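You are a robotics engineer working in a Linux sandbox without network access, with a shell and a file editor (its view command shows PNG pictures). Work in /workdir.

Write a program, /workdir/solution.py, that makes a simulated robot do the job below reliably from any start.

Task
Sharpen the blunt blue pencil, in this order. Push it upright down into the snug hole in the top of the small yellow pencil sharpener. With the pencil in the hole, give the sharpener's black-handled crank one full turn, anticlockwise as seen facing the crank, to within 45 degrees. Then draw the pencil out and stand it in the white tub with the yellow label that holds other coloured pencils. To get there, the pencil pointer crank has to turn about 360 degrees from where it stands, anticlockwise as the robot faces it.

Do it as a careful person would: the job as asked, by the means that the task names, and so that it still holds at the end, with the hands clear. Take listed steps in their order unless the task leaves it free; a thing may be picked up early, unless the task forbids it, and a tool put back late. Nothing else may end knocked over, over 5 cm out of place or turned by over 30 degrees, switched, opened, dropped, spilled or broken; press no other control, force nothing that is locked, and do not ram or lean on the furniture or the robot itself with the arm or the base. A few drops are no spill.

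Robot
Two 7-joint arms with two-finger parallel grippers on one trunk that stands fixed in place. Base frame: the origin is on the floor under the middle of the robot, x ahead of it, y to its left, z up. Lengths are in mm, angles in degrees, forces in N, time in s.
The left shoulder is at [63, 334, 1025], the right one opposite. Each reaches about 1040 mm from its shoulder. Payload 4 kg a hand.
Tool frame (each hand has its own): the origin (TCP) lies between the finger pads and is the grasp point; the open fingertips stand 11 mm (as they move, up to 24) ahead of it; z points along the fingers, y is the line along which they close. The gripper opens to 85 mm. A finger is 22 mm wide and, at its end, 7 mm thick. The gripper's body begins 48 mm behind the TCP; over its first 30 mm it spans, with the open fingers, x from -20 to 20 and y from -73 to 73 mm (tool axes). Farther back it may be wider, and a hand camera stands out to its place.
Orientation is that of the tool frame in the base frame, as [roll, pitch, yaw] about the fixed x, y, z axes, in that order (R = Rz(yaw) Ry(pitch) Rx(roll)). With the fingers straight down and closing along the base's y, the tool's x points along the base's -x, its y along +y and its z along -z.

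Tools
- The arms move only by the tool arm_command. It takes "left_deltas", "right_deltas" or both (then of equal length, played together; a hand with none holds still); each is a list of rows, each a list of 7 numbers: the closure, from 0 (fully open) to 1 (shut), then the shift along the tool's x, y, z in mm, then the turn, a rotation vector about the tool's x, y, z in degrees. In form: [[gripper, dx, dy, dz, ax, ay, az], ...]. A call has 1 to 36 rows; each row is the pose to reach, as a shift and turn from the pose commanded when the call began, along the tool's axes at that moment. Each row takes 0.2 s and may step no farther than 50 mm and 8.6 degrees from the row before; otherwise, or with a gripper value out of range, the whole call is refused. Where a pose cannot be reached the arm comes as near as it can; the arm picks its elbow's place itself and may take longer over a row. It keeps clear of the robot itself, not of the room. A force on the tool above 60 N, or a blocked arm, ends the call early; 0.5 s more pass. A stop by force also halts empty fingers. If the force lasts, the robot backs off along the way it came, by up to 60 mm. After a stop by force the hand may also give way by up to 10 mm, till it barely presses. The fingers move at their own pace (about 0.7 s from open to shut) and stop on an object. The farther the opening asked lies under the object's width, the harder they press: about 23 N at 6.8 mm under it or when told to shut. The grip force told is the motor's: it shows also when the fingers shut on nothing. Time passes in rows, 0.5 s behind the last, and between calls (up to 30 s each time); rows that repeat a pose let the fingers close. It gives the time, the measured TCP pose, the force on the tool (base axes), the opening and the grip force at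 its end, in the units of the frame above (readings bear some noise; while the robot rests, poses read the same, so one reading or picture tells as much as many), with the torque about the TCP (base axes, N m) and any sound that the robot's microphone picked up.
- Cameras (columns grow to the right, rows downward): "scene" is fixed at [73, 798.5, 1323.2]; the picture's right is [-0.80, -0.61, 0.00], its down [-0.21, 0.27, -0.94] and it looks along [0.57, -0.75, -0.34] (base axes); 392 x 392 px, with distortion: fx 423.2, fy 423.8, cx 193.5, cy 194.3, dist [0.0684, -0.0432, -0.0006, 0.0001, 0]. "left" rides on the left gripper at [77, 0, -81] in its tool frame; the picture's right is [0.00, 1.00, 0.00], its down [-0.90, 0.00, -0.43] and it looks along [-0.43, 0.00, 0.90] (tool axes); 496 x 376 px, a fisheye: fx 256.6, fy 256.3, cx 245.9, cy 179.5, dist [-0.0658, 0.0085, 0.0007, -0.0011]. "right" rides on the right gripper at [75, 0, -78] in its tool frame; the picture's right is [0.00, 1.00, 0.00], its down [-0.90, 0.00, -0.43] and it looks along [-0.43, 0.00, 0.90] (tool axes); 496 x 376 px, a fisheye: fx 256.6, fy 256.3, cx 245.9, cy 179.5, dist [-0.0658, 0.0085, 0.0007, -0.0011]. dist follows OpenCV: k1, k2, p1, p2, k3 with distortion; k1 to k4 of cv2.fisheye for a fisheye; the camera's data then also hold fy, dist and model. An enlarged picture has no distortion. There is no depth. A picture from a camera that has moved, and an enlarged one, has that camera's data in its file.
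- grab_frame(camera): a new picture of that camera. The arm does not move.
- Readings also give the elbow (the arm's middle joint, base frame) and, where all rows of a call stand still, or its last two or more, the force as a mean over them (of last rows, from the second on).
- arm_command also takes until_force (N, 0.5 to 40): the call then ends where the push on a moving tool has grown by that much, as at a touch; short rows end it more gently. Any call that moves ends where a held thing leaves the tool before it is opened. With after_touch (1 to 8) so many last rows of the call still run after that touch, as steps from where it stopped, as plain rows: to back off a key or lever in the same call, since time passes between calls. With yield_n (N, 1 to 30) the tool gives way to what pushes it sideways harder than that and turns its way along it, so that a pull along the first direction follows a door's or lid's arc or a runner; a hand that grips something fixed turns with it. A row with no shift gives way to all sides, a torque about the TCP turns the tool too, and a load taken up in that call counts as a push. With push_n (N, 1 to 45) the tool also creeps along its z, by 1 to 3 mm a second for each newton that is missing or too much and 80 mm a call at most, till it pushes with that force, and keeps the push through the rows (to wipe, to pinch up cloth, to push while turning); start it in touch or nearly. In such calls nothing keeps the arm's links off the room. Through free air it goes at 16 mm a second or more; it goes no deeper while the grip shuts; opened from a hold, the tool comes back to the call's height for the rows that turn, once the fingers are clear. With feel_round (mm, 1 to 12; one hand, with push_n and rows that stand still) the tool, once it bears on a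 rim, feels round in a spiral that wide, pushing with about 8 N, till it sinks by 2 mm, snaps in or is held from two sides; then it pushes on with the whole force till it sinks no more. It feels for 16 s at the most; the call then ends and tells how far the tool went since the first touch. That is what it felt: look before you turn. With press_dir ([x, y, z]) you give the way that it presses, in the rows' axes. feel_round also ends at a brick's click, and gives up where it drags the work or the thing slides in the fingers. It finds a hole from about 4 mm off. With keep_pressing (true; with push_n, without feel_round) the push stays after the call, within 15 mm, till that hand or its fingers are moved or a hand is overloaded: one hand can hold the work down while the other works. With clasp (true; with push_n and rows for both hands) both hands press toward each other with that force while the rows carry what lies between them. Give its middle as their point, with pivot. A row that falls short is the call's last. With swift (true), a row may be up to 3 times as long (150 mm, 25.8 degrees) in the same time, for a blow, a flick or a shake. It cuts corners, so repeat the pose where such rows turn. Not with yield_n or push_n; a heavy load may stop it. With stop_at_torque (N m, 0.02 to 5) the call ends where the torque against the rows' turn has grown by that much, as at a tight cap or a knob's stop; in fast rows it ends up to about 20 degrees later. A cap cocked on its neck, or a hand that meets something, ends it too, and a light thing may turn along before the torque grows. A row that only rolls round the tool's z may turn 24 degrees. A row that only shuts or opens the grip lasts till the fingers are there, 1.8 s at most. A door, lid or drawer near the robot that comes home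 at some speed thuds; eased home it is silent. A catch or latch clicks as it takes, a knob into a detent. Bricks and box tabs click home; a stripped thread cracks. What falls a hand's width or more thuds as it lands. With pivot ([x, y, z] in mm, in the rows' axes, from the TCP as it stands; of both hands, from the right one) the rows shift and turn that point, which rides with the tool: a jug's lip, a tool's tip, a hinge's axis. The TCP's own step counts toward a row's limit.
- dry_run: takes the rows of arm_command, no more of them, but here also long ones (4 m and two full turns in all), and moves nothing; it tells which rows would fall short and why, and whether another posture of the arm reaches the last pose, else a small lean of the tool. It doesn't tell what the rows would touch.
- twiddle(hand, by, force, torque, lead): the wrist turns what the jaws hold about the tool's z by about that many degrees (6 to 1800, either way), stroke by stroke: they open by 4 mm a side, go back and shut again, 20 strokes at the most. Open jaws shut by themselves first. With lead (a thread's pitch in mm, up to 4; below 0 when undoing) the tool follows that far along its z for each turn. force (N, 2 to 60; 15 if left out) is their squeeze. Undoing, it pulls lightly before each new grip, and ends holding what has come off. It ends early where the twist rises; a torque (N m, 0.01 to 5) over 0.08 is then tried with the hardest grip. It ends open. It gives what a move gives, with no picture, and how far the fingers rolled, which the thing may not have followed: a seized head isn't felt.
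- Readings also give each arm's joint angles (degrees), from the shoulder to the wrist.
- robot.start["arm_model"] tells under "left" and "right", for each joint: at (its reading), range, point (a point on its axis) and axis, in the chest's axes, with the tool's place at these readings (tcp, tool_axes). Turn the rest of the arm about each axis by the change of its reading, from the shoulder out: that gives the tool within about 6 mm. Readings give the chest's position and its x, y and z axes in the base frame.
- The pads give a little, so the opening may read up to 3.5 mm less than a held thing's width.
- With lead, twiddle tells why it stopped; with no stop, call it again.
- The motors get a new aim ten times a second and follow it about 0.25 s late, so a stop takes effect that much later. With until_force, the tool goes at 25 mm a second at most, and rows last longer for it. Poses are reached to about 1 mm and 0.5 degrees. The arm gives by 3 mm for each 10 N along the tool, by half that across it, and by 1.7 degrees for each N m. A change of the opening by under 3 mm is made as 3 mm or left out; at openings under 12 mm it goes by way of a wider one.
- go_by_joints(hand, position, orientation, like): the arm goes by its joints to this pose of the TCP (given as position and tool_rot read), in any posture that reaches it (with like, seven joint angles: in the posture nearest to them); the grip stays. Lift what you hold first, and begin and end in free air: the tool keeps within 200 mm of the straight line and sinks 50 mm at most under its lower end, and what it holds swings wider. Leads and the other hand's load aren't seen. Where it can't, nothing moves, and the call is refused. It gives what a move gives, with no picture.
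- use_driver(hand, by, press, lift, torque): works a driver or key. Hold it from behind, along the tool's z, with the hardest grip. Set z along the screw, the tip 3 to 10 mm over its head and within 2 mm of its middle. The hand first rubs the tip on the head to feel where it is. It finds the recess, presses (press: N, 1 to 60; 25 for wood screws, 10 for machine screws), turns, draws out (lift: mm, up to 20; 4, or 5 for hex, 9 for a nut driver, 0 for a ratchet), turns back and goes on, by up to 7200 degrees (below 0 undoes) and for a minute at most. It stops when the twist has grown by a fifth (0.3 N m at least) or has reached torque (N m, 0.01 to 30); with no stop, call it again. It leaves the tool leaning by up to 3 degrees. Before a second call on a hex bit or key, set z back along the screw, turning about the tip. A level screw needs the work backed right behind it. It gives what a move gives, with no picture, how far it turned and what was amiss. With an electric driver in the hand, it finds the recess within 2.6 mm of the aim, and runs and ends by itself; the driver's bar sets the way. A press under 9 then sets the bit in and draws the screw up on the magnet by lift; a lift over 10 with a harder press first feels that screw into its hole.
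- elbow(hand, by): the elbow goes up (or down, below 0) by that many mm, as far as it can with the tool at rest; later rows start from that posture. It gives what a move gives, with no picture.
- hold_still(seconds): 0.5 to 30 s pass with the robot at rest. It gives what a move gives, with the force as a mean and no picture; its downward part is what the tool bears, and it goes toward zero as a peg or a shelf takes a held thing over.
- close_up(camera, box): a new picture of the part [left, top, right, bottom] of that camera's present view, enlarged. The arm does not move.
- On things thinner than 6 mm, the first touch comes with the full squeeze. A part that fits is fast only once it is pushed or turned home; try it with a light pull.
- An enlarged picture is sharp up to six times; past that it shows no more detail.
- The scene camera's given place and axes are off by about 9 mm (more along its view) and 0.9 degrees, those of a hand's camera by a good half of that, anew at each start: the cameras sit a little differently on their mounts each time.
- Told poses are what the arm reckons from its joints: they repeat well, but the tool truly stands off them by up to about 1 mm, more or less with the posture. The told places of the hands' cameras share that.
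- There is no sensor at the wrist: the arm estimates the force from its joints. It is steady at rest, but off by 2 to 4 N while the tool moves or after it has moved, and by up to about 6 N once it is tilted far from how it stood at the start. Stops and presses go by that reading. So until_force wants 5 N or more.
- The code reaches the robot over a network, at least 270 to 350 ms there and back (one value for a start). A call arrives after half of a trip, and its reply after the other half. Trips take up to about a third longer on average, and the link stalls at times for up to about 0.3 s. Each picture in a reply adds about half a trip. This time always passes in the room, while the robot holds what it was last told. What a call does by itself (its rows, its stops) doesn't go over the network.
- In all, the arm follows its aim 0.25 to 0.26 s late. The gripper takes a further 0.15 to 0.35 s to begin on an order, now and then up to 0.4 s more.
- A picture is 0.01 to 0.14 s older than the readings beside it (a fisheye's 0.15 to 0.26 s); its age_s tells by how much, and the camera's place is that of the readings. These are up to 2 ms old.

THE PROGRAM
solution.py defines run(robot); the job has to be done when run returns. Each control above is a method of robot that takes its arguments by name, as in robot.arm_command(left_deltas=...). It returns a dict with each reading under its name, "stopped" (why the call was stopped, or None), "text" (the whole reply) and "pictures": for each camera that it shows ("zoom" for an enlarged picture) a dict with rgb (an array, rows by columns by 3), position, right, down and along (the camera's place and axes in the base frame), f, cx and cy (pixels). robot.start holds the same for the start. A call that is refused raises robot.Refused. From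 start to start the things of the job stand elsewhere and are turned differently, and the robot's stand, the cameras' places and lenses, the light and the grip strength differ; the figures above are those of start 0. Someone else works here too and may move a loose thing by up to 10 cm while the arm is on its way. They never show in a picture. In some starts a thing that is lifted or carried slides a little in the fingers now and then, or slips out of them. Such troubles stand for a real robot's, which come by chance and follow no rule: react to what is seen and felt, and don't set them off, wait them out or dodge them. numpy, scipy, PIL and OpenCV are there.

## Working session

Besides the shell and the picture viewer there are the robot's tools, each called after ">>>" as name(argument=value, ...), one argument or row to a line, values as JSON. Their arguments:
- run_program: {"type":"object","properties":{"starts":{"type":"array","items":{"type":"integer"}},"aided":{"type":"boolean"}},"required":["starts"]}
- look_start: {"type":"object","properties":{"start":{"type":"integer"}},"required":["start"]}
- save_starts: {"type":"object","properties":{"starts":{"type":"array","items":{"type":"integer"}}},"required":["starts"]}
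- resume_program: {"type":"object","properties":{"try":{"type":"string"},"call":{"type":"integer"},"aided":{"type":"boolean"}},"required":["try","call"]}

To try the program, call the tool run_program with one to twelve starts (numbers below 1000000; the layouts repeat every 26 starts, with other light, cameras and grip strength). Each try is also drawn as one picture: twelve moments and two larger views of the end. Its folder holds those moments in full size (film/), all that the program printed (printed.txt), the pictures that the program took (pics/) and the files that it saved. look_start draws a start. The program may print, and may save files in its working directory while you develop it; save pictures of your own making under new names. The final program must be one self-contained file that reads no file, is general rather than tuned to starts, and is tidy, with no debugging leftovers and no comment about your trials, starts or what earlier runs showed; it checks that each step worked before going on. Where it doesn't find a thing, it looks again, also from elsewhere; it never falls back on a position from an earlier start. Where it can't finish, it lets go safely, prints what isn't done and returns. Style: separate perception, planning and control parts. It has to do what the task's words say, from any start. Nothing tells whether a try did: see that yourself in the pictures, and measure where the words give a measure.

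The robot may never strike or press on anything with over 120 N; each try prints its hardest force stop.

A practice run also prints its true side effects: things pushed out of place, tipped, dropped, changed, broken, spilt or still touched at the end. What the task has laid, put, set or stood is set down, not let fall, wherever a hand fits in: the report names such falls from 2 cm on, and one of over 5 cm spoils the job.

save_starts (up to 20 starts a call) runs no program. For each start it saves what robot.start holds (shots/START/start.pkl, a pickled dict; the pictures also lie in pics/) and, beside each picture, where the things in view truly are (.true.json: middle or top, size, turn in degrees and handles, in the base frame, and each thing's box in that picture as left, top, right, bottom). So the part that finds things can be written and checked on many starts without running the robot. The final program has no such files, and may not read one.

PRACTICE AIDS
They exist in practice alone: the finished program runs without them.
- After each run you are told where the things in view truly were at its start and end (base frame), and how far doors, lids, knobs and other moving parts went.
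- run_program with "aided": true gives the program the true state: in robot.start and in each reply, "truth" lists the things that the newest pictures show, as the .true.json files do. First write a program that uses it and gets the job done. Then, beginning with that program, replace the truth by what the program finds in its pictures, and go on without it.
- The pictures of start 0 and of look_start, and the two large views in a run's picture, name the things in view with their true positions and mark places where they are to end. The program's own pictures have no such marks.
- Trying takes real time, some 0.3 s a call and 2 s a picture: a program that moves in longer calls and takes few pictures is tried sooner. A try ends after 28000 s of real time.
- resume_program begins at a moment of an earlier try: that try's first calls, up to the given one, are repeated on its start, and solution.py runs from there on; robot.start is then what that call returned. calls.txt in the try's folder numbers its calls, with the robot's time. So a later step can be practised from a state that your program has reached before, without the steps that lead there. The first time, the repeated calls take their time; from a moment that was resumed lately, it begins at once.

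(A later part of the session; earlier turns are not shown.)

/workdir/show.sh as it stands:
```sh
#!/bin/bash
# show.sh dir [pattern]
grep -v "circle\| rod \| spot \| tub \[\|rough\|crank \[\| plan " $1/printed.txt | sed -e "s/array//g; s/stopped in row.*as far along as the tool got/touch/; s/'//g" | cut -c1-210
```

```bash
cd /workdir; for s in 10 11 13 17 14 15; do echo == $s; ./show.sh runs/016_start$s | grep "Trouble\|HELD\|DEPTH\|pinched\|LYING\|AGAIN\|JOINTS\|dry\|left the\|pick\|rebase" | cut -c1-190; done
```

```text
== 10
   21.7 JOINTS left [45.3  2.6 57.7 95.  -8.3 59.3 14.5] [-6.74  2.72  2.25 93.62 -4.54 58.99 10.45]
   48.4 JOINTS right [53.5  2.9 66.7 95.2 -9.3 59.3 15.6] [-9.33  2.82 -0.48 93.5  -4.32 59.01 10.27]
  102.8 LYING Rod(a=([749.19, 200.24, 784.27]), b=([749.28, 370.24, 784.27])) | true {centre: [750.0, 285.0, 783.0], tilt: 90, foot_top_z: [780.0, 787.0]}
  102.8 pick left 9.2 [749.24 292.24 805.57] [ 0.  0. -1.] [-0. -1.  0.] Rod(a=([92. ,  0. , 21.3]), b=([-78. ,   0. ,  21.3]))
  108.8 AGAIN Rod(a=([749.13, 200.24, 784.27]), b=([749.15, 370.24, 784.27])) | true {centre: [750.0, 285.0, 783.0], tilt: 90, foot_top_z: [780.0, 787.0]}
  123.0 pinched Rod(a=([91.01, -0.  , 19.89]), b=([-78.99,  -0.  ,  19.6 ]))
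  128.7 dry left left hand would fall short: row 11 (row 11: joint 4 at its end (1 is at the shoulder); short by 18.0 mm and 293.0 degrees; another posture of the arm reaches the last pose) 
  128.7 dry left left hand would fall short: row 11 (row 11: joint 4 at its end (1 is at the shoulder); short by 16.0 mm and 295.0 degrees; another posture of the arm reaches the last pose) 
  128.7 dry left left hand would fall short: row 11, 12, 13, 14, 15 (row 11: joint 4 at its end (1 is at the shoulder); short by 21.0 mm and 299.0 degrees; another posture of the arm reaches
  128.7 dry left left hand would fall short: row 11 (row 11: joint 4, 6 at its end (1 is at the shoulder); short by 20.0 mm and 276.0 degrees; another posture of the arm reaches the last pos
  150.4 HELD [-1.39 -2.8  30.38] [-0.   -0.01  1.  ] [-0.08 -3.09  0.09] | true {centre: [669.0, -53.0, 1020.0], tilt: 1, foot_top_z: [935.0, 1105.0]}
  159.9 HELD [-0.54 -0.63 17.6 ] [0.   0.01 1.  ] [ 1.33 -0.4   1.31] | true {centre: [670.0, -50.0, 1007.0], tilt: 1, foot_top_z: [922.0, 1093.0]}
  169.5 DEPTH 41.44 | true {centre: [670.0, -50.0, 950.0], tilt: 0, foot_top_z: [865.0, 1035.0]}
  175.8 dry left left hand would fall short: row 11 (row 11: joint 4 at its end (1 is at the shoulder); short by 28.0 mm and 284.0 degrees; another posture of the arm reaches the last pose) 
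  175.8 dry left left hand would fall short: row 11 (row 11: joint 4 at its end (1 is at the shoulder); short by 25.0 mm and 278.0 degrees; another posture of the arm reaches the last pose) 
  175.8 dry left left hand would fall short: row 11, 12 (row 11: joint 4 at its end (1 is at the shoulder); short by 26.0 mm and 263.0 degrees; another posture of the arm reaches the last po
  175.8 dry left left hand would fall short: row 11, 12 (row 11: joint 5, 7 at its end (1 is at the shoulder); short by 8.0 mm and 43.0 degrees; another posture of the arm reaches the last p
  175.8 JOINTS left [  31.5   64.    41.6  110.6   41.8 -109.3  145.6] [-6.74  2.72  2.25 93.62 -4.54 58.99 10.45]
  331.1 JOINTS right [34.5  2.5 46.4 94.4 -7.8 59.7 14.3] [-9.33  2.82 -0.48 93.5  -4.32 59.01 10.27]
== 11
   20.6 JOINTS left [23.6  2.1 33.9 94.5 -6.  59.1 11.8] [-7.87  2.73  1.1  93.58 -4.46 59.04 10.4 ]
   77.5 JOINTS right [-35.5   4.  -28.7  92.8  -1.1  58.9   7.5] [-8.96  2.86 -0.11 93.34 -4.36 59.17 10.29]
   98.8 LYING Rod(a=([749.88, 252.08, 784.21]), b=([749.99, 422.08, 784.21])) | true {centre: [750.0, 335.0, 783.0], tilt: 90, foot_top_z: [780.0, 787.0]}
   98.8 pick left 9.2 [749.94 344.08 805.51] [ 0.  0. -1.] [-0. -1.  0.] Rod(a=([92. , -0. , 21.3]), b=([-78. ,  -0. ,  21.3]))
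  104.6 AGAIN Rod(a=([748.99, 252.08, 784.2 ]), b=([749.06, 422.08, 784.2 ])) | true {centre: [750.0, 335.0, 783.0], tilt: 90, foot_top_z: [780.0, 787.0]}
  118.5 pinched Rod(a=([91.51,  0.  , 20.52]), b=([-78.49,   0.  ,  19.92]))
  124.1 dry left left hand would fall short: row 11 (row 11: joint 4, 6 at its end (1 is at the shoulder); short by 18.0 mm and 292.0 degrees; another posture of the arm reaches the last pos
  124.1 dry left left hand would fall short: row 11 (row 11: joint 4, 6 at its end (1 is at the shoulder); short by 16.0 mm and 296.0 degrees; another posture of the arm reaches the last pos
  124.1 dry left left hand would fall short: row 11 (row 11: joint 4, 6 at its end (1 is at the shoulder); short by 22.0 mm and 300.0 degrees; another posture of the arm reaches the last pos
  124.1 dry left left hand would fall short: row 11 (row 11: joint 4, 6 at its end (1 is at the shoulder); short by 16.0 mm and 275.0 degrees; another posture of the arm reaches the last pos
  144.9 HELD [ 1.09 -0.35 32.01] [ 0. -0.  1.] [ 2.37 -0.99  0.38] | true {centre: [671.0, -1.0, 1022.0], tilt: 0, foot_top_z: [937.0, 1107.0]}
  154.1 HELD [-0.2  -0.3  18.03] [ 0. -0.  1.] [ 1.3  -0.38  0.79] | true {centre: [670.0, -1.0, 1008.0], tilt: 0, foot_top_z: [923.0, 1093.0]}
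  163.6 DEPTH 40.52 | true {centre: [669.0, -1.0, 950.0], tilt: 0, foot_top_z: [865.0, 1035.0]}
  169.9 dry left left hand would fall short: row 11 (row 11: joint 4 at its end (1 is at the shoulder); short by 25.0 mm and 282.0 degrees; another posture of the arm reaches the last pose) 
  169.9 dry left left hand would fall short: row 11, 12 (row 11: joint 4 at its end (1 is at the shoulder); short by 22.0 mm and 275.0 degrees; another posture of the arm reaches the last po
  169.9 dry left left hand would fall short: row 7, 11, 12 (row 7: joint 7 at its end (1 is at the shoulder); short by 29.0 mm and 20.0 degrees; another posture of the arm reaches the last p
  169.9 dry left left hand would fall short: row 11, 12 (row 11: joint 5, 7 at its end (1 is at the shoulder); short by 8.0 mm and 44.0 degrees; another posture of the arm reaches the last p
  169.9 JOINTS left [  20.4   61.    34.3  110.7   52.3 -107.6  152.8] [-7.87  2.73  1.1  93.58 -4.46 59.04 10.4 ]
== 13
    0.0 dry left left hand would fall short: row 6, 7, 8, 9, 10, 11 (row 6: joint 6, 7 at its end (1 is at the shoulder); short by 12.0 mm and 112.0 degrees; another posture of the arm reach
    0.0 dry left left hand would fall short: row 6, 7, 8, 9, 10, 11 (row 6: joint 6, 7 at its end (1 is at the shoulder); short by 13.0 mm and 124.0 degrees; another posture of the arm reach
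    0.0 dry left left hand would fall short: row 6, 7, 8, 9, 10, 11 (row 6: joint 6, 7 at its end (1 is at the shoulder); short by 15.0 mm and 152.0 degrees; another posture of the arm reach
    0.0 dry left left hand would fall short: row 6, 7, 8, 9, 10, 11 (row 6: joint 6, 7 at its end (1 is at the shoulder); short by 12.0 mm and 115.0 degrees; another posture of the arm reach
    0.0 dry left left hand would fall short: row 5, 6, 7, 8, 9, 10 (row 5: joint 4 at its end (1 is at the shoulder); short by 26.0 mm and 11.0 degrees; another posture of the arm reaches th
    0.0 dry left left hand would fall short: row 5, 6, 7, 8, 9 (row 5: joint 4 at its end (1 is at the shoulder); short by 8.0 mm and 3.0 degrees; another posture of the arm reaches the last
   12.9 dry left left hand would fall short: row 9, 10, 11, 12 (row 9: joint 6, 7 at its end (1 is at the shoulder); short by 3.0 mm and 132.0 degrees; another posture of the arm reaches the
   12.9 dry left left hand would fall short: row 9, 10, 11, 12 (row 9: joint 6, 7 at its end (1 is at the shoulder); short by 3.0 mm and 139.0 degrees; another posture of the arm reaches the
   12.9 dry left left hand would fall short: row 9, 10, 11, 12 (row 9: joint 6, 7 at its end (1 is at the shoulder); short by 5.0 mm and 153.0 degrees; another posture of the arm reaches the
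   12.9 dry left left hand would fall short: row 9, 10, 11, 12 (row 9: joint 6, 7 at its end (1 is at the shoulder); short by 21.0 mm and 150.0 degrees; another posture of the arm reaches th
   12.9 dry left left hand would fall short: row 4, 5, 6, 7, 8, 9, 10, 11, 12 (row 4: joint 4, 6 at its end (1 is at the shoulder); short by 1.0 mm and 7.0 degrees; another posture of the ar
   12.9 dry left left hand would fall short: row 5, 6, 7, 8, 9, 10, 11, 12 (row 5: joint 4, 6 at its end (1 is at the shoulder); short by 2.0 mm and 16.0 degrees; another posture of the arm 
   12.9 dry left left hand would fall short: row 6, 7, 8, 9, 10, 11, 12 (row 6: joint 4, 5, 6 at its end (1 is at the shoulder); short by 2.0 mm and 13.0 degrees; another posture of the arm 
   29.4 dry left left hand would fall short: row 8, 9, 10 (row 8: joint 5, 7 at its end (1 is at the shoulder); short by 1.0 mm and 54.0 degrees; another posture of the arm reaches the last 
   29.4 dry left left hand would fall short: row 8, 9, 10 (row 8: joint 5, 7 at its end (1 is at the shoulder); short by 1.0 mm and 59.0 degrees; another posture of the arm reaches the last 
   29.4 dry left left hand would fall short: row 8, 9, 10 (row 8: joint 5, 7 at its end (1 is at the shoulder); short by 1.0 mm and 63.0 degrees; another posture of the arm reaches the last 
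   29.4 dry left left hand would fall short: row 8, 9, 10, 11, 12 (row 8: joint 4 at its end (1 is at the shoulder); short by 13.0 mm and 205.0 degrees; another posture of the arm reaches th
Trouble: the left hand was stopped on its way
   54.4 JOINTS left [ -71.3   12.1  -75.    92.  -166.3  -60.   175. ] [-11.42   2.84  -2.66  93.47  -4.15  59.01  10.12]
  101.1 JOINTS left [20.8  2.1 31.4 94.5 -6.4 59.2 12.6] [-7.83  2.73  1.14 93.58 -4.45 59.03 10.39]
  129.4 JOINTS right [39.6  2.3 51.5 94.9 -8.1 59.2 14.3] [-9.64  2.82 -0.83 93.51 -4.3  59.01 10.26]
  165.8 JOINTS right [-37.3   4.2 -30.7  92.7  -0.9  59.    7.3] [-9.64  2.82 -0.83 93.51 -4.3  59.01 10.26]
  187.6 LYING Rod(a=([751.07, 249.71, 783.84]), b=([751.14, 419.71, 783.84])) | true {centre: [750.0, 335.0, 783.0], tilt: 90, foot_top_z: [780.0, 787.0]}
  187.6 pick left 9.37 [751.11 341.71 805.14] [ 0.  0. -1.] [-0. -1.  0.] Rod(a=([92. ,  0. , 21.3]), b=([-78. ,   0. ,  21.3]))
  193.7 AGAIN Rod(a=([750.67, 249.71, 783.82]), b=([750.81, 419.71, 783.82])) | true {centre: [750.0, 335.0, 783.0], tilt: 90, foot_top_z: [780.0, 787.0]}
  207.2 pinched Rod(a=([91.5 ,  0.  , 21.44]), b=([-78.5 ,  -0.  ,  21.14]))
  212.8 dry left left hand would fall short: row 11 (row 11: joint 4, 6 at its end (1 is at the shoulder); short by 17.0 mm and 287.0 degrees; another posture of the arm reaches the last pos
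  212.8 dry left left hand would fall short: row 11 (row 11: joint 4, 6 at its end (1 is at the shoulder); short by 15.0 mm and 291.0 degrees; another posture of the arm reaches the last pos
  212.8 dry left left hand would fall short: row 11 (row 11: joint 4, 6 at its end (1 is at the shoulder); short by 21.0 mm and 296.0 degrees; another posture of the arm reaches the last pos
  212.8 dry left left hand would fall short: row 11 (row 11: joint 4, 6 at its end (1 is at the shoulder); short by 16.0 mm and 268.0 degrees; another posture of the arm reaches the last pos
  234.2 HELD [-2.81  0.85 31.34] [ 0.   -0.01  1.  ] [-1.56  0.54 -0.58] | true {centre: [667.0, 0.0, 1021.0], tilt: 0, foot_top_z: [936.0, 1106.0]}
  243.7 HELD [-0.03 -1.07 17.93] [0.   0.01 1.  ] [ 1.35 -0.72  0.39] | true {centre: [670.0, -1.0, 1008.0], tilt: 0, foot_top_z: [923.0, 1093.0]}
  253.1 DEPTH 40.29 | true {centre: [670.0, 0.0, 950.0], tilt: 0, foot_top_z: [865.0, 1035.0]}
  259.5 dry left left hand would fall short: row 11 (row 11: joint 4 at its end (1 is at the shoulder); short by 26.0 mm and 287.0 degrees; another posture of the arm reaches the last pose) 
  259.5 dry left left hand would fall short: row 11, 12 (row 11: joint 4 at its end (1 is at the shoulder); short by 22.0 mm and 275.0 degrees; another posture of the arm reaches the last po
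  259.5 dry left left hand would fall short: row 7, 11, 12 (row 7: joint 7 at its end (1 is at the shoulder); short by 24.0 mm and 17.0 degrees; another posture of the arm reaches the last p
  259.5 dry left left hand would fall short: row 11, 12 (row 11: joint 5, 7 at its end (1 is at the shoulder); short by 8.0 mm and 44.0 degrees; another posture of the arm reaches the last p
  259.5 JOINTS left [  20.6   61.1   34.5  110.7   51.9 -107.9  152.4] [-7.83  2.73  1.14 93.58 -4.45 59.03 10.39]
== 17
   21.0 JOINTS left [22.5  2.2 33.4 94.3 -6.7 59.4 12.7] [-8.33  2.75  0.6  93.58 -4.4  59.   10.34]
   46.1 JOINTS right [27.1  2.5 38.3 94.3 -7.3 59.6 13.4] [-7.48  2.79  1.44 93.56 -4.46 59.01 10.38]
   84.2 JOINTS right [-39.6   4.2 -33.2  92.7  -0.5  58.9   6.8] [-10.67   2.88  -1.95  93.46  -4.19  58.99  10.14]
  105.8 LYING Rod(a=([749.08, 299.05, 783.9 ]), b=([748.74, 469.05, 783.9 ])) | true {centre: [750.0, 385.0, 783.0], tilt: 90, foot_top_z: [780.0, 787.0]}
  105.8 pick left 9.2 [748.9  391.05 805.2 ] [ 0.  0. -1.] [ 0. -1.  0.] Rod(a=([92. ,  0. , 21.3]), b=([-78. ,   0. ,  21.3]))
  111.7 AGAIN Rod(a=([749.4 , 299.05, 783.91]), b=([749.35, 469.05, 783.93])) | true {centre: [750.0, 385.0, 783.0], tilt: 90, foot_top_z: [780.0, 787.0]}
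  125.4 pinched Rod(a=([91.5 ,  0.  , 21.09]), b=([-78.5 ,   0.  ,  21.07]))
  131.0 dry left left hand would fall short: row 11 (row 11: joint 4, 6 at its end (1 is at the shoulder); short by 18.0 mm and 293.0 degrees; another posture of the arm reaches the last pos
  131.0 dry left left hand would fall short: row 11 (row 11: joint 4, 6 at its end (1 is at the shoulder); short by 16.0 mm and 297.0 degrees; another posture of the arm reaches the last pos
  131.0 dry left left hand would fall short: row 11 (row 11: joint 4, 6 at its end (1 is at the shoulder); short by 21.0 mm and 300.0 degrees; another posture of the arm reaches the last pos
  131.0 dry left left hand would fall short: row 11 (row 11: joint 6 at its end (1 is at the shoulder); short by 16.0 mm and 274.0 degrees; another posture of the arm reaches the last pose) 
  152.5 HELD [ 2.7 -1.5 30.6] [-0. -0.  1.] [ 3.06 -0.75  0.43] | true {centre: [672.0, 48.0, 1020.0], tilt: 0, foot_top_z: [935.0, 1105.0]}
  161.9 HELD [ 0.33  0.57 17.77] [-0. -0.  1.] [0.19 0.72 1.2 ] | true {centre: [670.0, 50.0, 1008.0], tilt: 0, foot_top_z: [923.0, 1093.0]}
  171.3 DEPTH 41.44 | true {centre: [670.0, 50.0, 950.0], tilt: 1, foot_top_z: [865.0, 1035.0]}
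  177.5 dry left left hand would fall short: row 11 (row 11: joint 4 at its end (1 is at the shoulder); short by 23.0 mm and 287.0 degrees; another posture of the arm reaches the last pose) 
  177.5 dry left left hand would fall short: row 11, 12 (row 11: joint 4 at its end (1 is at the shoulder); short by 19.0 mm and 278.0 degrees; another posture of the arm reaches the last po
  177.5 dry left left hand would fall short: row 11, 12 (row 11: joint 5, 7 at its end (1 is at the shoulder); short by 5.0 mm and 35.0 degrees; another posture of the arm reaches the last p
  177.5 dry left left hand would fall short: row 11, 12 (row 11: joint 5, 7 at its end (1 is at the shoulder); short by 8.0 mm and 46.0 degrees; another posture of the arm reaches the last p
  177.5 JOINTS left [  10.7   59.5   29.7  110.    60.6 -106.5  156.2] [-8.33  2.75  0.6  93.58 -4.4  59.   10.34]
== 14
   20.2 JOINTS left [50.7  3.1 64.2 94.8 -9.7 59.7 16. ] [-9.5   2.78 -0.62 93.52 -4.32 59.03 10.27]
   46.0 JOINTS right [50.6  3.1 63.9 94.9 -9.4 59.7 15.7] [-9.42  2.83 -0.63 93.46 -4.29 59.05 10.21]
   83.5 JOINTS right [-47.2   4.7 -41.9  92.9   1.   58.4   5.8] [-9.42  2.83 -0.63 93.46 -4.29 59.05 10.21]
  104.7 LYING Rod(a=([700.95, 249.55, 783.86]), b=([701.39, 419.54, 783.86])) | true {centre: [700.0, 335.0, 783.0], tilt: 90, foot_top_z: [780.0, 787.0]}
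  104.7 pick left 9.7 [701.19 341.54 805.16] [ 0.  0. -1.] [-0. -1.  0.] Rod(a=([92. ,  0. , 21.3]), b=([-78. ,  -0. ,  21.3]))
  110.4 AGAIN Rod(a=([699.97, 249.55, 783.88]), b=([700.58, 419.55, 783.87])) | true {centre: [700.0, 335.0, 783.0], tilt: 90, foot_top_z: [780.0, 787.0]}
  123.4 pinched Rod(a=([90.5 , -0.  , 21.38]), b=([-79.5 ,  -0.  ,  21.09]))
  128.7 dry left left hand would fall short: row 11 (row 11: joint 6 at its end (1 is at the shoulder); short by 16.0 mm and 271.0 degrees; another posture of the arm reaches the last pose) 
  128.7 dry left left hand would fall short: row 11 (row 11: joint 6 at its end (1 is at the shoulder); short by 15.0 mm and 276.0 degrees; another posture of the arm reaches the last pose) 
  128.7 dry left left hand would fall short: row 11 (row 11: joint 6 at its end (1 is at the shoulder); short by 21.0 mm and 283.0 degrees; another posture of the arm reaches the last pose) 
  149.1 HELD [-1.77 -2.86 31.44] [-0. -0.  1.] [-0.52 -2.57 -0.47] | true {centre: [618.0, -3.0, 1022.0], tilt: 0, foot_top_z: [937.0, 1107.0]}
  157.7 HELD [ 0.31  0.39 16.3 ] [-0.   -0.01  1.  ] [ 1.01  0.95 -1.75] | true {centre: [620.0, -1.0, 1008.0], tilt: 0, foot_top_z: [923.0, 1093.0]}
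  167.0 DEPTH 42.14 | true {centre: [619.0, -1.0, 950.0], tilt: 1, foot_top_z: [865.0, 1035.0]}
  319.0 JOINTS right [-50.3   5.3 -45.   92.7   1.1  58.4   6.1] [-9.42  2.83 -0.63 93.46 -4.29 59.05 10.21]
== 15
   21.4 JOINTS left [20.7  2.4 31.5 94.2 -6.7 59.4 12.5] [-8.71  2.78  0.2  93.57 -4.38 58.99 10.32]
   46.6 JOINTS right [52.5  3.  65.6 94.9 -9.2 59.7 15.6] [-9.36  2.85 -0.57 93.49 -4.3  58.99 10.23]
   83.1 JOINTS right [-37.1   3.8 -30.   93.2  -1.7  58.2   8. ] [-9.36  2.85 -0.57 93.49 -4.3  58.99 10.23]
  104.6 LYING Rod(a=([749.66, 250.03, 783.47]), b=([750.12, 420.03, 783.47])) | true {centre: [750.0, 335.0, 783.0], tilt: 90, foot_top_z: [780.0, 787.0]}
  104.6 pick left 9.2 [749.91 342.03 804.77] [ 0.  0. -1.] [-0. -1.  0.] Rod(a=([92. , -0. , 21.3]), b=([-78. ,  -0. ,  21.3]))
  110.4 AGAIN Rod(a=([749.55, 250.04, 783.47]), b=([749.92, 420.03, 783.46])) | true {centre: [750.0, 335.0, 783.0], tilt: 90, foot_top_z: [780.0, 787.0]}
  124.3 pinched Rod(a=([91.5 ,  0.  , 20.85]), b=([-78.49,   0.  ,  21.75]))
  129.9 dry left left hand would fall short: row 11 (row 11: joint 4, 6 at its end (1 is at the shoulder); short by 17.0 mm and 291.0 degrees; another posture of the arm reaches the last pos
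  129.9 dry left left hand would fall short: row 11 (row 11: joint 4, 6 at its end (1 is at the shoulder); short by 16.0 mm and 295.0 degrees; another posture of the arm reaches the last pos
  129.9 dry left left hand would fall short: row 11 (row 11: joint 4, 6 at its end (1 is at the shoulder); short by 22.0 mm and 300.0 degrees; another posture of the arm reaches the last pos
  129.9 dry left left hand would fall short: row 11 (row 11: joint 4, 6 at its end (1 is at the shoulder); short by 18.0 mm and 271.0 degrees; another posture of the arm reaches the last pos
  151.3 HELD [ 0.62 -1.26 32.35] [ 0. -0.  1.] [ 2.1  -2.42 -0.75] | true {centre: [670.0, -2.0, 1022.0], tilt: 0, foot_top_z: [937.0, 1107.0]}
  160.8 HELD [ 0.72  0.23 17.1 ] [-0.  0.  1.] [ 1.28 -0.17 -1.28] | true {centre: [670.0, 0.0, 1008.0], tilt: 0, foot_top_z: [923.0, 1093.0]}
  170.0 DEPTH 40.34 | true {centre: [670.0, 0.0, 950.0], tilt: 0, foot_top_z: [865.0, 1035.0]}
  176.2 dry left left hand would fall short: row 11 (row 11: joint 4 at its end (1 is at the shoulder); short by 26.0 mm and 287.0 degrees; another posture of the arm reaches the last pose) 
  176.2 dry left left hand would fall short: row 11, 12 (row 11: joint 4 at its end (1 is at the shoulder); short by 22.0 mm and 275.0 degrees; another posture of the arm reaches the last po
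  176.2 dry left left hand would fall short: row 7, 11 (row 7: joint 7 at its end (1 is at the shoulder); short by 27.0 mm and 19.0 degrees; another posture of the arm reaches the last pose)
  176.2 dry left left hand would fall short: row 11, 12 (row 11: joint 5, 7 at its end (1 is at the shoulder); short by 8.0 mm and 44.0 degrees; another posture of the arm reaches the last p
  176.2 JOINTS left [  20.5   61.6   34.4  110.8   51.5 -108.6  153. ] [-8.71  2.78  0.2  93.57 -4.38 58.99 10.32]
```

```bash
cd /workdir && grep -n "" runs/016_start13/printed.txt | sed -n 1,30p | cut -c1-260 | grep -v " dry "; sed -n 1,40p runs/016_start13/calls.txt | cut -c1-150; python3 - <<'E'
import pickle
for s in range(26):
    st=pickle.load(open(f'shots/{s}/start.pkl','rb')); print(s,st['left_joint angles'],st['right_joint angles'],st['left_position'],st['left_tool_rot'])
E
grep -h JOINTS runs/013_start[1-3]/printed.txt
```

```text
18:   39.0 stop left clock: 39.0
19:left_position: [612.2, 314.5, 1048.3]
20:left_tool_rot: [67.8, -44.9, 72.2]
21:left_contact_force: [-2.3, -4.9, -0.5]
22:left_wrist_torque: [-0.39, -0.14, 1.01]
23:left_width: 85.3
24:left_finger_force: 0.0
25:left_joint angles: [22.3, 116.8, 104.3, 128.1, -51.3, -117.6, -175.2]
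26:left_elbow: [409.9, 201.0, [ 612.2  314.5 1048.3] [-2.3, -4.9, -0.5]
27:Trouble: the left hand was stopped on its way
28:   54.4 JOINTS left [ -71.3   12.1  -75.    92.  -166.3  -60.   175. ] [-11.42   2.84  -2.66  93.47  -4.15  59.01  10.12]
29:   96.1 cal [  6.58   2.39  -4.16  -0.02  -0.21   0.54 778.95] 581 1429 0.56 [245, 198, 220, 217, 255, 294]
30:  101.1 JOINTS left [20.8  2.1 31.4 94.5 -6.4 59.2 12.6] [-7.83  2.73  1.14 93.58 -4.45 59.03 10.39]
1 0.3 s dry_run
2 0.7 s dry_run
3 1.0 s dry_run
4 1.4 s dry_run
5 1.8 s dry_run
6 2.1 s dry_run
7 2.5 s dry_run
8 12.9 s arm_command
9 13.3 s grab_frame
10 14.0 s dry_run
11 14.4 s dry_run
12 14.7 s dry_run
13 15.2 s dry_run
14 15.6 s dry_run
15 16.0 s dry_run
16 16.3 s dry_run
17 16.7 s dry_run
18 25.5 s arm_command
19 29.4 s arm_command
20 29.7 s grab_frame
21 30.2 s dry_run
22 30.5 s dry_run
23 30.9 s dry_run
24 31.3 s dry_run
25 31.7 s dry_run
26 39.0 s arm_command
27 40.5 s hold_still
28 41.8 s hold_still
29 43.2 s hold_still
30 43.7 s dry_run
31 53.2 s arm_command
32 54.4 s arm_command
33 67.9 s go_by_joints
34 69.3 s hold_still
35 69.7 s dry_run
36 75.9 s arm_command
37 76.4 s dry_run
38 82.7 s arm_command
39 83.1 s grab_frame
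40 83.6 s dry_run
0 [34.2, 3.6, 2.3, 77.2, -0.1, 99.2, 148.1] [33.3, 10.2, -4.8, 67.5, 0.9, 102.4, 142.2] [344.9, 149.9, 1185.5] [180.0, 0.0, 180.0]
1 [-4.0, 13.7, -35.2, 78.0, 7.8, 90.8, 149.8] [30.8, 6.9, -4.0, 68.6, 0.5, 104.4, 145.4] [423.3, 178.7, 1129.9] [180.0, -0.1, 179.9]
2 [-12.7, 4.9, 32.1, 80.0, -2.6, 95.9, -135.6] [-4.4, 15.5, -38.7, 76.4, 9.6, 91.3, 147.0] [324.9, 558.9, 1166.2] [-180.0, 0.0, 180.0]
3 [-55.1, 4.6, -10.4, 86.3, 0.8, 89.1, -135.3] [32.5, 4.2, 0.5, 72.5, -0.1, 103.3, 148.0] [302.5, 575.9, 1130.3] [180.0, 0.0, -180.0]
4 [-18.9, 15.4, -53.5, 79.4, 12.1, 91.3, 147.0] [33.2, 4.8, -0.1, 77.0, 0.0, 98.2, 146.9] [416.4, 193.3, 1130.1] [-179.8, -0.3, 179.7]
5 [-12.8, 5.0, 29.5, 77.3, -2.5, 98.3, -138.2] [29.2, 0.5, 0.7, 74.2, 0.0, 105.2, 151.4] [334.2, 547.0, 1179.5] [180.0, 0.0, 180.0]
6 [32.7, 5.4, -0.4, 71.6, 0.0, 103.0, 146.9] [32.4, 7.0, -2.4, 69.4, 0.3, 103.7, 145.4] [349.1, 139.8, 1205.1] [180.0, 0.0, 179.9]
7 [59.2, -3.9, 30.0, 80.3, 2.0, 103.1, 151.3] [15.6, 20.1, -22.6, 68.0, 7.6, 93.3, 143.6] [317.6, 202.2, 1206.9] [-180.0, 0.0, -180.0]
8 [-0.5, 11.7, -28.3, 74.1, 5.5, 95.5, 153.2] [32.6, 4.3, -0.2, 79.3, 0.0, 96.4, 147.2] [418.9, 189.3, 1159.0] [180.0, 0.1, 179.9]
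9 [-21.0, 4.9, 26.4, 78.2, -2.2, 97.4, -132.9] [-15.8, 16.0, -51.3, 78.5, 12.4, 91.2, 145.7] [311.2, 573.3, 1174.5] [-180.0, 0.0, -180.0]
10 [24.4, 6.8, -11.6, 71.5, 1.4, 101.8, 144.4] [34.8, 3.9, 2.7, 76.4, -0.2, 99.7, 147.7] [352.9, 130.5, 1197.9] [-180.0, 0.0, -179.9]
11 [8.3, 19.1, -30.0, 70.4, 9.5, 92.8, 143.4] [-37.2, 13.1, -67.9, 80.2, 12.2, 94.7, 150.8] [443.2, 124.9, 1130.4] [180.0, 0.1, -179.9]
12 [12.0, 18.9, -25.0, 70.0, 7.9, 92.7, 144.5] [40.8, -1.4, 13.2, 75.7, 0.3, 105.5, 152.3] [443.6, 120.1, 1130.2] [-180.0, 0.0, 180.0]
13 [-19.9, 5.0, 25.4, 77.2, -2.2, 98.3, -135.1] [31.3, 6.2, -2.7, 70.3, 0.3, 103.4, 146.0] [320.2, 563.9, 1179.4] [180.0, 0.0, 180.0]
14 [33.7, 4.8, 0.6, 77.9, -0.1, 97.3, 146.9] [34.7, 6.3, 0.3, 75.5, -0.1, 98.2, 145.6] [349.8, 138.8, 1174.8] [180.0, 0.0, -180.0]
15 [-5.8, 12.0, -34.3, 79.7, 6.7, 90.3, 152.2] [32.8, 3.0, 1.2, 79.7, -0.1, 97.3, 148.4] [417.8, 191.9, 1130.3] [180.0, 0.1, -180.0]
16 [-8.9, 5.3, -26.5, 76.3, 2.5, 99.0, 162.9] [32.5, 5.2, -0.1, 70.4, 0.1, 104.3, 147.3] [389.6, 244.1, 1183.6] [179.9, 0.0, -180.0]
17 [-2.6, 12.0, -31.2, 73.7, 6.2, 96.0, 152.6] [11.1, 18.6, -25.8, 70.4, 8.0, 92.6, 144.6] [418.7, 190.1, 1160.7] [-180.0, 0.0, 179.9]
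18 [29.3, 6.0, -4.7, 70.1, 0.5, 103.9, 146.1] [30.4, 4.6, -2.0, 71.4, 0.1, 103.8, 147.6] [350.1, 137.7, 1209.4] [-180.0, 0.0, 180.0]
19 [-17.6, 16.0, -53.4, 78.9, 12.8, 91.3, 145.6] [12.5, 4.8, -22.2, 80.8, 1.7, 94.9, 145.5] [419.5, 188.0, 1130.1] [-180.0, 0.0, -180.0]
20 [26.9, 3.6, -5.3, 76.7, 0.3, 99.8, 147.8] [39.4, 12.4, 0.2, 66.7, -0.1, 100.8, 140.7] [343.6, 151.9, 1188.5] [-179.9, -0.1, 179.9]
21 [-0.5, 7.7, -21.7, 74.7, 2.9, 98.1, 159.5] [35.6, 9.7, -1.7, 68.7, 0.3, 101.5, 142.8] [403.3, 220.8, 1177.2] [179.9, 0.0, 179.9]
22 [-20.3, 12.9, -50.8, 81.4, 10.0, 90.4, 150.3] [35.9, 7.6, 0.2, 78.8, 0.0, 93.6, 144.2] [410.5, 206.9, 1129.7] [-180.0, 0.0, -180.0]
23 [30.4, 3.6, -0.8, 71.0, 0.0, 105.4, 148.8] [12.2, 18.7, -24.5, 70.2, 7.8, 92.6, 144.6] [341.4, 158.1, 1218.8] [-180.0, 0.0, -180.0]
24 [3.9, 9.2, -19.0, 81.6, 3.0, 89.8, 157.2] [1.6, 17.6, -35.5, 73.4, 10.2, 92.1, 144.5] [412.6, 203.3, 1130.0] [180.0, 0.0, -179.9]
25 [31.3, -1.3, 3.5, 80.1, 0.1, 101.2, 152.2] [35.6, 8.1, -0.1, 71.6, 0.0, 100.3, 144.2] [325.0, 189.4, 1196.7] [-180.0, -0.1, 179.9]
   21.0 JOINTS left [19.7  2.1 30.2 94.6 -6.4 58.8 12.4] [-8.62  2.77  0.24 93.57 -4.35 59.01 10.27]
   46.2 JOINTS right [51.7  2.9 64.9 95.  -9.4 59.6 15.7] [-9.73  2.83 -0.9  93.48 -4.3  59.01 10.25]
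  151.1 JOINTS left [ 68.6   7.3  88.1  95.3 -17.1  61.2  23.2] [-8.62  2.77  0.24 93.57 -4.35 59.01 10.27]
    0.0 JOINTS left [ -12.7    4.9   32.1   80.    -2.6   95.9 -135.6] [  6.99  24.11  -1.89  69.46   0.77  86.45 171.  ]
   37.9 JOINTS left [46.7  2.8 59.9 95.  -9.4 59.7 15.8] [-7.26  2.76  1.71 93.54 -4.48 59.05 10.39]
   63.8 JOINTS right [18.5  2.1 28.8 94.6 -6.1 58.8 12.2] [-8.8   2.84  0.05 93.45 -4.37 59.04 10.29]
  168.2 JOINTS left [ 69.3   7.6  89.3  95.7 -17.7  60.9  24.1] [-7.26  2.76  1.71 93.54 -4.48 59.05 10.39]
  321.9 JOINTS right [ 64.8   4.4  80.1  95.2 -11.6  60.   17.7] [-8.8   2.84  0.05 93.45 -4.37 59.04 10.29]
    0.0 JOINTS left [ -55.1    4.6  -10.4   86.3    0.8   89.1 -135.3] [  6.81  24.07  -2.14  69.58   0.88  86.37 171.  ]
   36.7 JOINTS left [40.2  2.6 52.2 94.7 -8.1 59.4 14.4] [-6.77  2.7   2.25 93.66 -4.54 58.99 10.47]
   62.3 JOINTS right [50.9  2.6 63.7 95.2 -8.8 59.1 15. ] [-9.41  2.81 -0.62 93.54 -4.3  58.97 10.24]
  158.9 JOINTS left [ 68.    5.5  84.8  95.5 -13.5  60.2  19.5] [-6.77  2.7   2.25 93.66 -4.54 58.99 10.47]
```

```bash
cd /workdir && grep -h "dry\|Trouble\|JOINTS" runs/013_start4/printed.txt | cut -c1-230 | head -30; grep -h "dry" runs/013_start[1235678]/printed.txt runs/012_*/printed.txt | cut -c1-200 | head -30; diff dev/v013/p_ctl.py dev/p_ctl.py
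```

```text
   43.1 JOINTS right [51.   2.7 63.9 95.1 -9.  59.3 15.3] [-9.44  2.84 -0.66 93.48 -4.3  59.01 10.23]
Trouble: the left hand was stopped on its way
  126.2 JOINTS left [ 68.5   5.4  85.4  95.4 -13.8  60.3  20.2] [-10.47   2.82  -1.66  93.52  -4.24  58.99  10.2 ]
  136.5 JOINTS right [-37.5   4.  -30.6  92.9  -1.4  58.6   8. ] [-9.44  2.84 -0.66 93.48 -4.3  59.01 10.23]
  165.7 JOINTS right [-38.8   4.  -32.2  92.9  -1.   58.6   7.2] [-9.44  2.84 -0.66 93.48 -4.3  59.01 10.23]
  198.2 dry left left hand would fall short: row 12 (row 12: the arm is stretched; short by 10.0 mm and 186.0 degrees; another posture of the arm reaches the last pose) [  24.8   41.4   23.8   69.   -16.4   72.8 -125. ]
  198.2 dry left left hand would fall short: row 12 (row 12: joint 4, 6 at its end (1 is at the shoulder); short by 14.0 mm and 189.0 degrees; another posture of the arm reaches the last pose) [  24.8   41.4   23.8   69.   -16.4  
  198.2 dry left left hand would fall short: row 12 (row 12: joint 4 at its end (1 is at the shoulder); short by 32.0 mm and 193.0 degrees; another posture of the arm reaches the last pose) [  24.8   41.4   23.8   69.   -16.4   72
  198.2 dry left left hand would fall short: row 12, 13, 14, 15 (row 12: joint 4 at its end (1 is at the shoulder); short by 40.0 mm and 191.0 degrees; another posture of the arm reaches the last pose) [  24.8   41.4   23.8   69. 
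  198.2 JOINTS left [  24.8   41.4   23.8   69.   -16.4   72.8 -125. ] [-11.55  46.14  -4.19  99.93  75.29 -76.9  -31.78]
Trouble: the pencil was not made out over the hole
  269.9 JOINTS right [ -54.8   55.6 -124.5   92.3   71.1  101.6  -51.1] [-9.44  2.84 -0.66 93.48 -4.3  59.01 10.23]
  303.2 JOINTS right [-38.3   3.7 -31.4  93.3  -1.5  58.2   7.8] [-9.44  2.84 -0.66 93.48 -4.3  59.01 10.23]
  335.6 dry left left hand would fall short: row 12 (row 12: joint 4, 6 at its end (1 is at the shoulder); short by 10.0 mm and 187.0 degrees; another posture of the arm reaches the last pose) [  30.5   49.9   34.8   55.4  -26.3  
  335.6 dry left left hand would fall short: row 12 (row 12: joint 4, 6 at its end (1 is at the shoulder); short by 14.0 mm and 191.0 degrees; another posture of the arm reaches the last pose) [  30.5   49.9   34.8   55.4  -26.3  
  335.6 dry left left hand would fall short: row 12 (row 12: joint 4, 6 at its end (1 is at the shoulder); short by 32.0 mm and 194.0 degrees; another posture of the arm reaches the last pose) [  30.5   49.9   34.8   55.4  -26.3  
  335.6 dry left left hand would fall short: row 12, 13, 14, 15 (row 12: joint 4 at its end (1 is at the shoulder); short by 49.0 mm and 194.0 degrees; another posture of the arm reaches the last pose) [  30.5   49.9   34.8   55.4
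  335.6 JOINTS left [  30.5   49.9   34.8   55.4  -26.3   81.4 -126.5] [-11.55  46.03  -4.2   99.91  75.32 -76.86 -31.91]
Trouble: it found no way there; nothing moved
  393.7 JOINTS right [-38.8   4.3 -32.2  92.5  -1.1  59.1   7.6] [-9.44  2.84 -0.66 93.48 -4.3  59.01 10.23]
  426.3 dry left left hand would fall short: row 12 (row 12: joint 4, 6 at its end (1 is at the shoulder); short by 9.0 mm and 185.0 degrees; another posture of the arm reaches the last pose) [  27.5   48.9   27.4   55.1  -20.6   
  426.3 dry left left hand would fall short: row 12 (row 12: the arm is stretched; short by 13.0 mm and 190.0 degrees; another posture of the arm reaches the last pose) [  27.5   48.9   27.4   55.1  -20.6   80.  -129.8]
  426.3 dry left left hand would fall short: row 12 (row 12: joint 4 at its end (1 is at the shoulder); short by 32.0 mm and 193.0 degrees; another posture of the arm reaches the last pose) [  27.5   48.9   27.4   55.1  -20.6   80
  426.3 dry left left hand would fall short: row 12, 13, 14, 15 (row 12: joint 4 at its end (1 is at the shoulder); short by 45.0 mm and 192.0 degrees; another posture of the arm reaches the last pose) [  27.5   48.9   27.4   55.1
  426.3 JOINTS left [  27.5   48.9   27.4   55.1  -20.6   80.  -129.8] [-11.55  46.08  -4.19  99.92  75.31 -76.88 -31.84]
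Trouble: it found no way there; nothing moved
  484.7 JOINTS right [-37.7   4.2 -31.2  92.7  -0.9  58.8   7.2] [-9.44  2.84 -0.66 93.48 -4.3  59.01 10.23]
  516.8 dry left left hand would fall short: row 12 (row 12: joint 4 at its end (1 is at the shoulder); short by 9.0 mm and 185.0 degrees; another posture of the arm reaches the last pose) [  25.8   48.8   23.3   54.3  -17.6   80.
  516.8 dry left left hand would fall short: row 12 (row 12: joint 4 at its end (1 is at the shoulder); short by 13.0 mm and 188.0 degrees; another posture of the arm reaches the last pose) [  25.8   48.8   23.3   54.3  -17.6   80
  516.8 dry left left hand would fall short: row 12 (row 12: joint 4, 6 at its end (1 is at the shoulder); short by 32.0 mm and 192.0 degrees; another posture of the arm reaches the last pose) [  25.8   48.8   23.3   54.3  -17.6  
    0.0 dry left left hand would fall short: row 6, 7, 8, 9, 10, 11 (row 6: joint 6, 7 at its end (1 is at the shoulder); short by 12.0 mm and 112.0 degrees; another posture of the arm reaches the las
    0.0 dry left left hand would fall short: row 6, 7, 8, 9, 10, 11 (row 6: joint 6, 7 at its end (1 is at the shoulder); short by 12.0 mm and 123.0 degrees; another posture of the arm reaches the las
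    0.0 dry left left hand would fall short: row 6, 7, 8, 9, 10, 11 (row 6: joint 6, 7 at its end (1 is at the shoulder); short by 14.0 mm and 148.0 degrees; another posture of the arm reaches the las
    0.0 dry left left hand would fall short: row 6, 7, 8, 9, 10, 11 (row 6: joint 6, 7 at its end (1 is at the shoulder); short by 12.0 mm and 115.0 degrees; another posture of the arm reaches the las
    0.0 dry left left hand would fall short: row 7, 8, 9, 10, 11 (row 7: joint 6, 7 at its end (1 is at the shoulder); short by 9.0 mm and 84.0 degrees; another posture of the arm reaches the last pos
    0.0 dry left left hand would fall short: row 7, 8, 9, 10, 11 (row 7: joint 6, 7 at its end (1 is at the shoulder); short by 11.0 mm and 94.0 degrees; another posture of the arm reaches the last po
    0.0 dry left left hand would fall short: row 7, 8, 9, 10, 11 (row 7: joint 6, 7 at its end (1 is at the shoulder); short by 12.0 mm and 112.0 degrees; another posture of the arm reaches the last p
    0.0 dry left left hand would fall short: row 7, 8, 9, 10, 11 (row 7: joint 6, 7 at its end (1 is at the shoulder); short by 10.0 mm and 86.0 degrees; another posture of the arm reaches the last po
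    0.0 dry left left hand would fall short: row 6, 7, 8, 9, 10, 11 (row 6: joint 6, 7 at its end (1 is at the shoulder); short by 11.0 mm and 114.0 degrees; another posture of the arm reaches the las
    0.0 dry left left hand would fall short: row 6, 7, 8, 9, 10, 11 (row 6: joint 6, 7 at its end (1 is at the shoulder); short by 12.0 mm and 126.0 degrees; another posture of the arm reaches the las
    0.0 dry left left hand would fall short: row 6, 7, 8, 9, 10, 11 (row 6: joint 6, 7 at its end (1 is at the shoulder); short by 14.0 mm and 154.0 degrees; another posture of the arm reaches the las
    0.0 dry left left hand would fall short: row 6, 7, 8, 9, 10, 11 (row 6: joint 6, 7 at its end (1 is at the shoulder); short by 12.0 mm and 117.0 degrees; another posture of the arm reaches the las
  191.2 dry left left hand would fall short: row 11, 12, 13, 14 (row 11: joint 7 at its end (1 is at the shoulder); short by 12.0 mm and 147.0 degrees; another posture of the arm reaches the last pose
  191.2 dry left left hand would fall short: row 11, 12, 13, 14 (row 11: joint 7 at its end (1 is at the shoulder); short by 15.0 mm and 148.0 degrees; another posture of the arm reaches the last pose
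  191.2 dry left left hand would fall short: row 11, 12, 13, 14 (row 11: joint 7 at its end (1 is at the shoulder); short by 20.0 mm and 149.0 degrees; another posture of the arm reaches the last pose
  191.2 dry left left hand would fall short: row 11, 12, 13, 14 (row 11: joint 7 at its end (1 is at the shoulder); short by 8.0 mm and 149.0 degrees; another posture of the arm reaches the last pose)
    0.0 dry left left hand would fall short: row 6, 7, 8, 9, 10, 11 (row 6: joint 6, 7 at its end (1 is at the shoulder); short by 12.0 mm and 111.0 degrees; another posture of the arm reaches the las
    0.0 dry left left hand would fall short: row 6, 7, 8, 9, 10, 11 (row 6: joint 6, 7 at its end (1 is at the shoulder); short by 13.0 mm and 122.0 degrees; another posture of the arm reaches the las
    0.0 dry left left hand would fall short: row 6, 7, 8, 9, 10, 11 (row 6: joint 6, 7 at its end (1 is at the shoulder); short by 15.0 mm and 149.0 degrees; another posture of the arm reaches the las
    0.0 dry left left hand would fall short: row 6, 7, 8, 9, 10, 11 (row 6: joint 6, 7 at its end (1 is at the shoulder); short by 12.0 mm and 114.0 degrees; another posture of the arm reaches the las
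  185.2 dry right right hand would fall short: row 12, 13, 14, 15, 16, 17, 18, 19, 20, 21, 22, 23, 24, 25 (row 12: the arm would meet the robot's body; short by 25.0 mm and 7.0 degrees; another postur
  241.8 dry right right hand would fall short: row 12 (row 12: joint 1, 6 at its end (1 is at the shoulder); short by 7.0 mm and 3.0 degrees; another posture of the arm reaches the last pose) [-111.9 
  241.8 dry right right hand would fall short: row 12 (row 12: joint 1, 6 at its end (1 is at the shoulder); short by 19.0 mm and 4.0 degrees; another posture of the arm reaches the last pose) [-111.9
  241.8 dry right right hand would fall short: row 12 (row 12: joint 1, 6 at its end (1 is at the shoulder); short by 38.0 mm and 4.0 degrees; another posture of the arm reaches the last pose) [-111.9
15a16
>         self.gains = colour_gains(self.lens["rgb"])
77,81d77
<         joints = self.joints
<         posture = self.model.posture(goal, joints)
<         if posture is None:
<             raise Trouble(f"the {self.side} hand cannot reach a pose")
< 
86,90c82,90
<         ways = list(routes(self.model, self.aim, joints, goal, posture, bow))
<         for way in ways:
<             if room(way) >= needed and self.can_follow([*way, *then]):
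<                 return self.move(*way, pace=20.0 if self.held else 35.0)
<         if room(ways[-1]) < needed:
---
>         clear = []
>         for posture in self.model.postures(goal, self.joints):
>             ways = list(routes(self.model, self.aim, self.joints, goal, posture, bow))
>             for way in ways:
>                 if room(way) >= needed and self.can_follow([*way, *then]):
>                     return self.move(*way, pace=20.0 if self.held else 35.0)
>             if room(ways[-1]) >= needed:
>                 clear.append(posture)
>         if not any(self.go_by_joints(goal, posture) for posture in clear):
92d91
<         self.go_by_joints(goal, posture)
94a94
>         """True if the robot found a way there."""
96,97c96,101
<         self.robot.go_by_joints(hand=self.side, position=goal.p.tolist(), like=posture.tolist(),
<                                 orientation=Rotation.from_matrix(goal.R).as_euler("xyz", degrees=True).tolist())
---
>         angles = Rotation.from_matrix(goal.R @ turn([1, 1, 1], 0.01)).as_euler("xyz", degrees=True)
>         try:
>             self.robot.go_by_joints(hand=self.side, position=goal.p.tolist(), orientation=angles.tolist(),
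>                                     like=posture.tolist())
>         except self.robot.Refused:
>             return False
98a103
>         return True
104,105c109,111
<         if abs(self.joints[2]) > 25:
<             self.go_by_joints(self.aim, self.model.posture(self.aim, self.joints))
---
>         if abs(self.joints[2]) > 25 or self.joints[5] < 0:
>             for posture in self.model.postures(self.aim, self.joints)[:1]:
>                 self.go_by_joints(self.aim, posture)
127c133
<         return View(self.robot.grab_frame(camera=self.side)["pictures"][self.side], self.mount)
---
>         return View(balanced(self.robot.grab_frame(camera=self.side)["pictures"][self.side], self.gains), self.mount)
137c143,144
<         return View(self.robot.close_up(camera=self.side, box=box)["pictures"]["zoom"], self.mount)
---
>         picture = self.robot.close_up(camera=self.side, box=box)["pictures"]["zoom"]
>         return View(balanced(picture, self.gains), self.mount)
```

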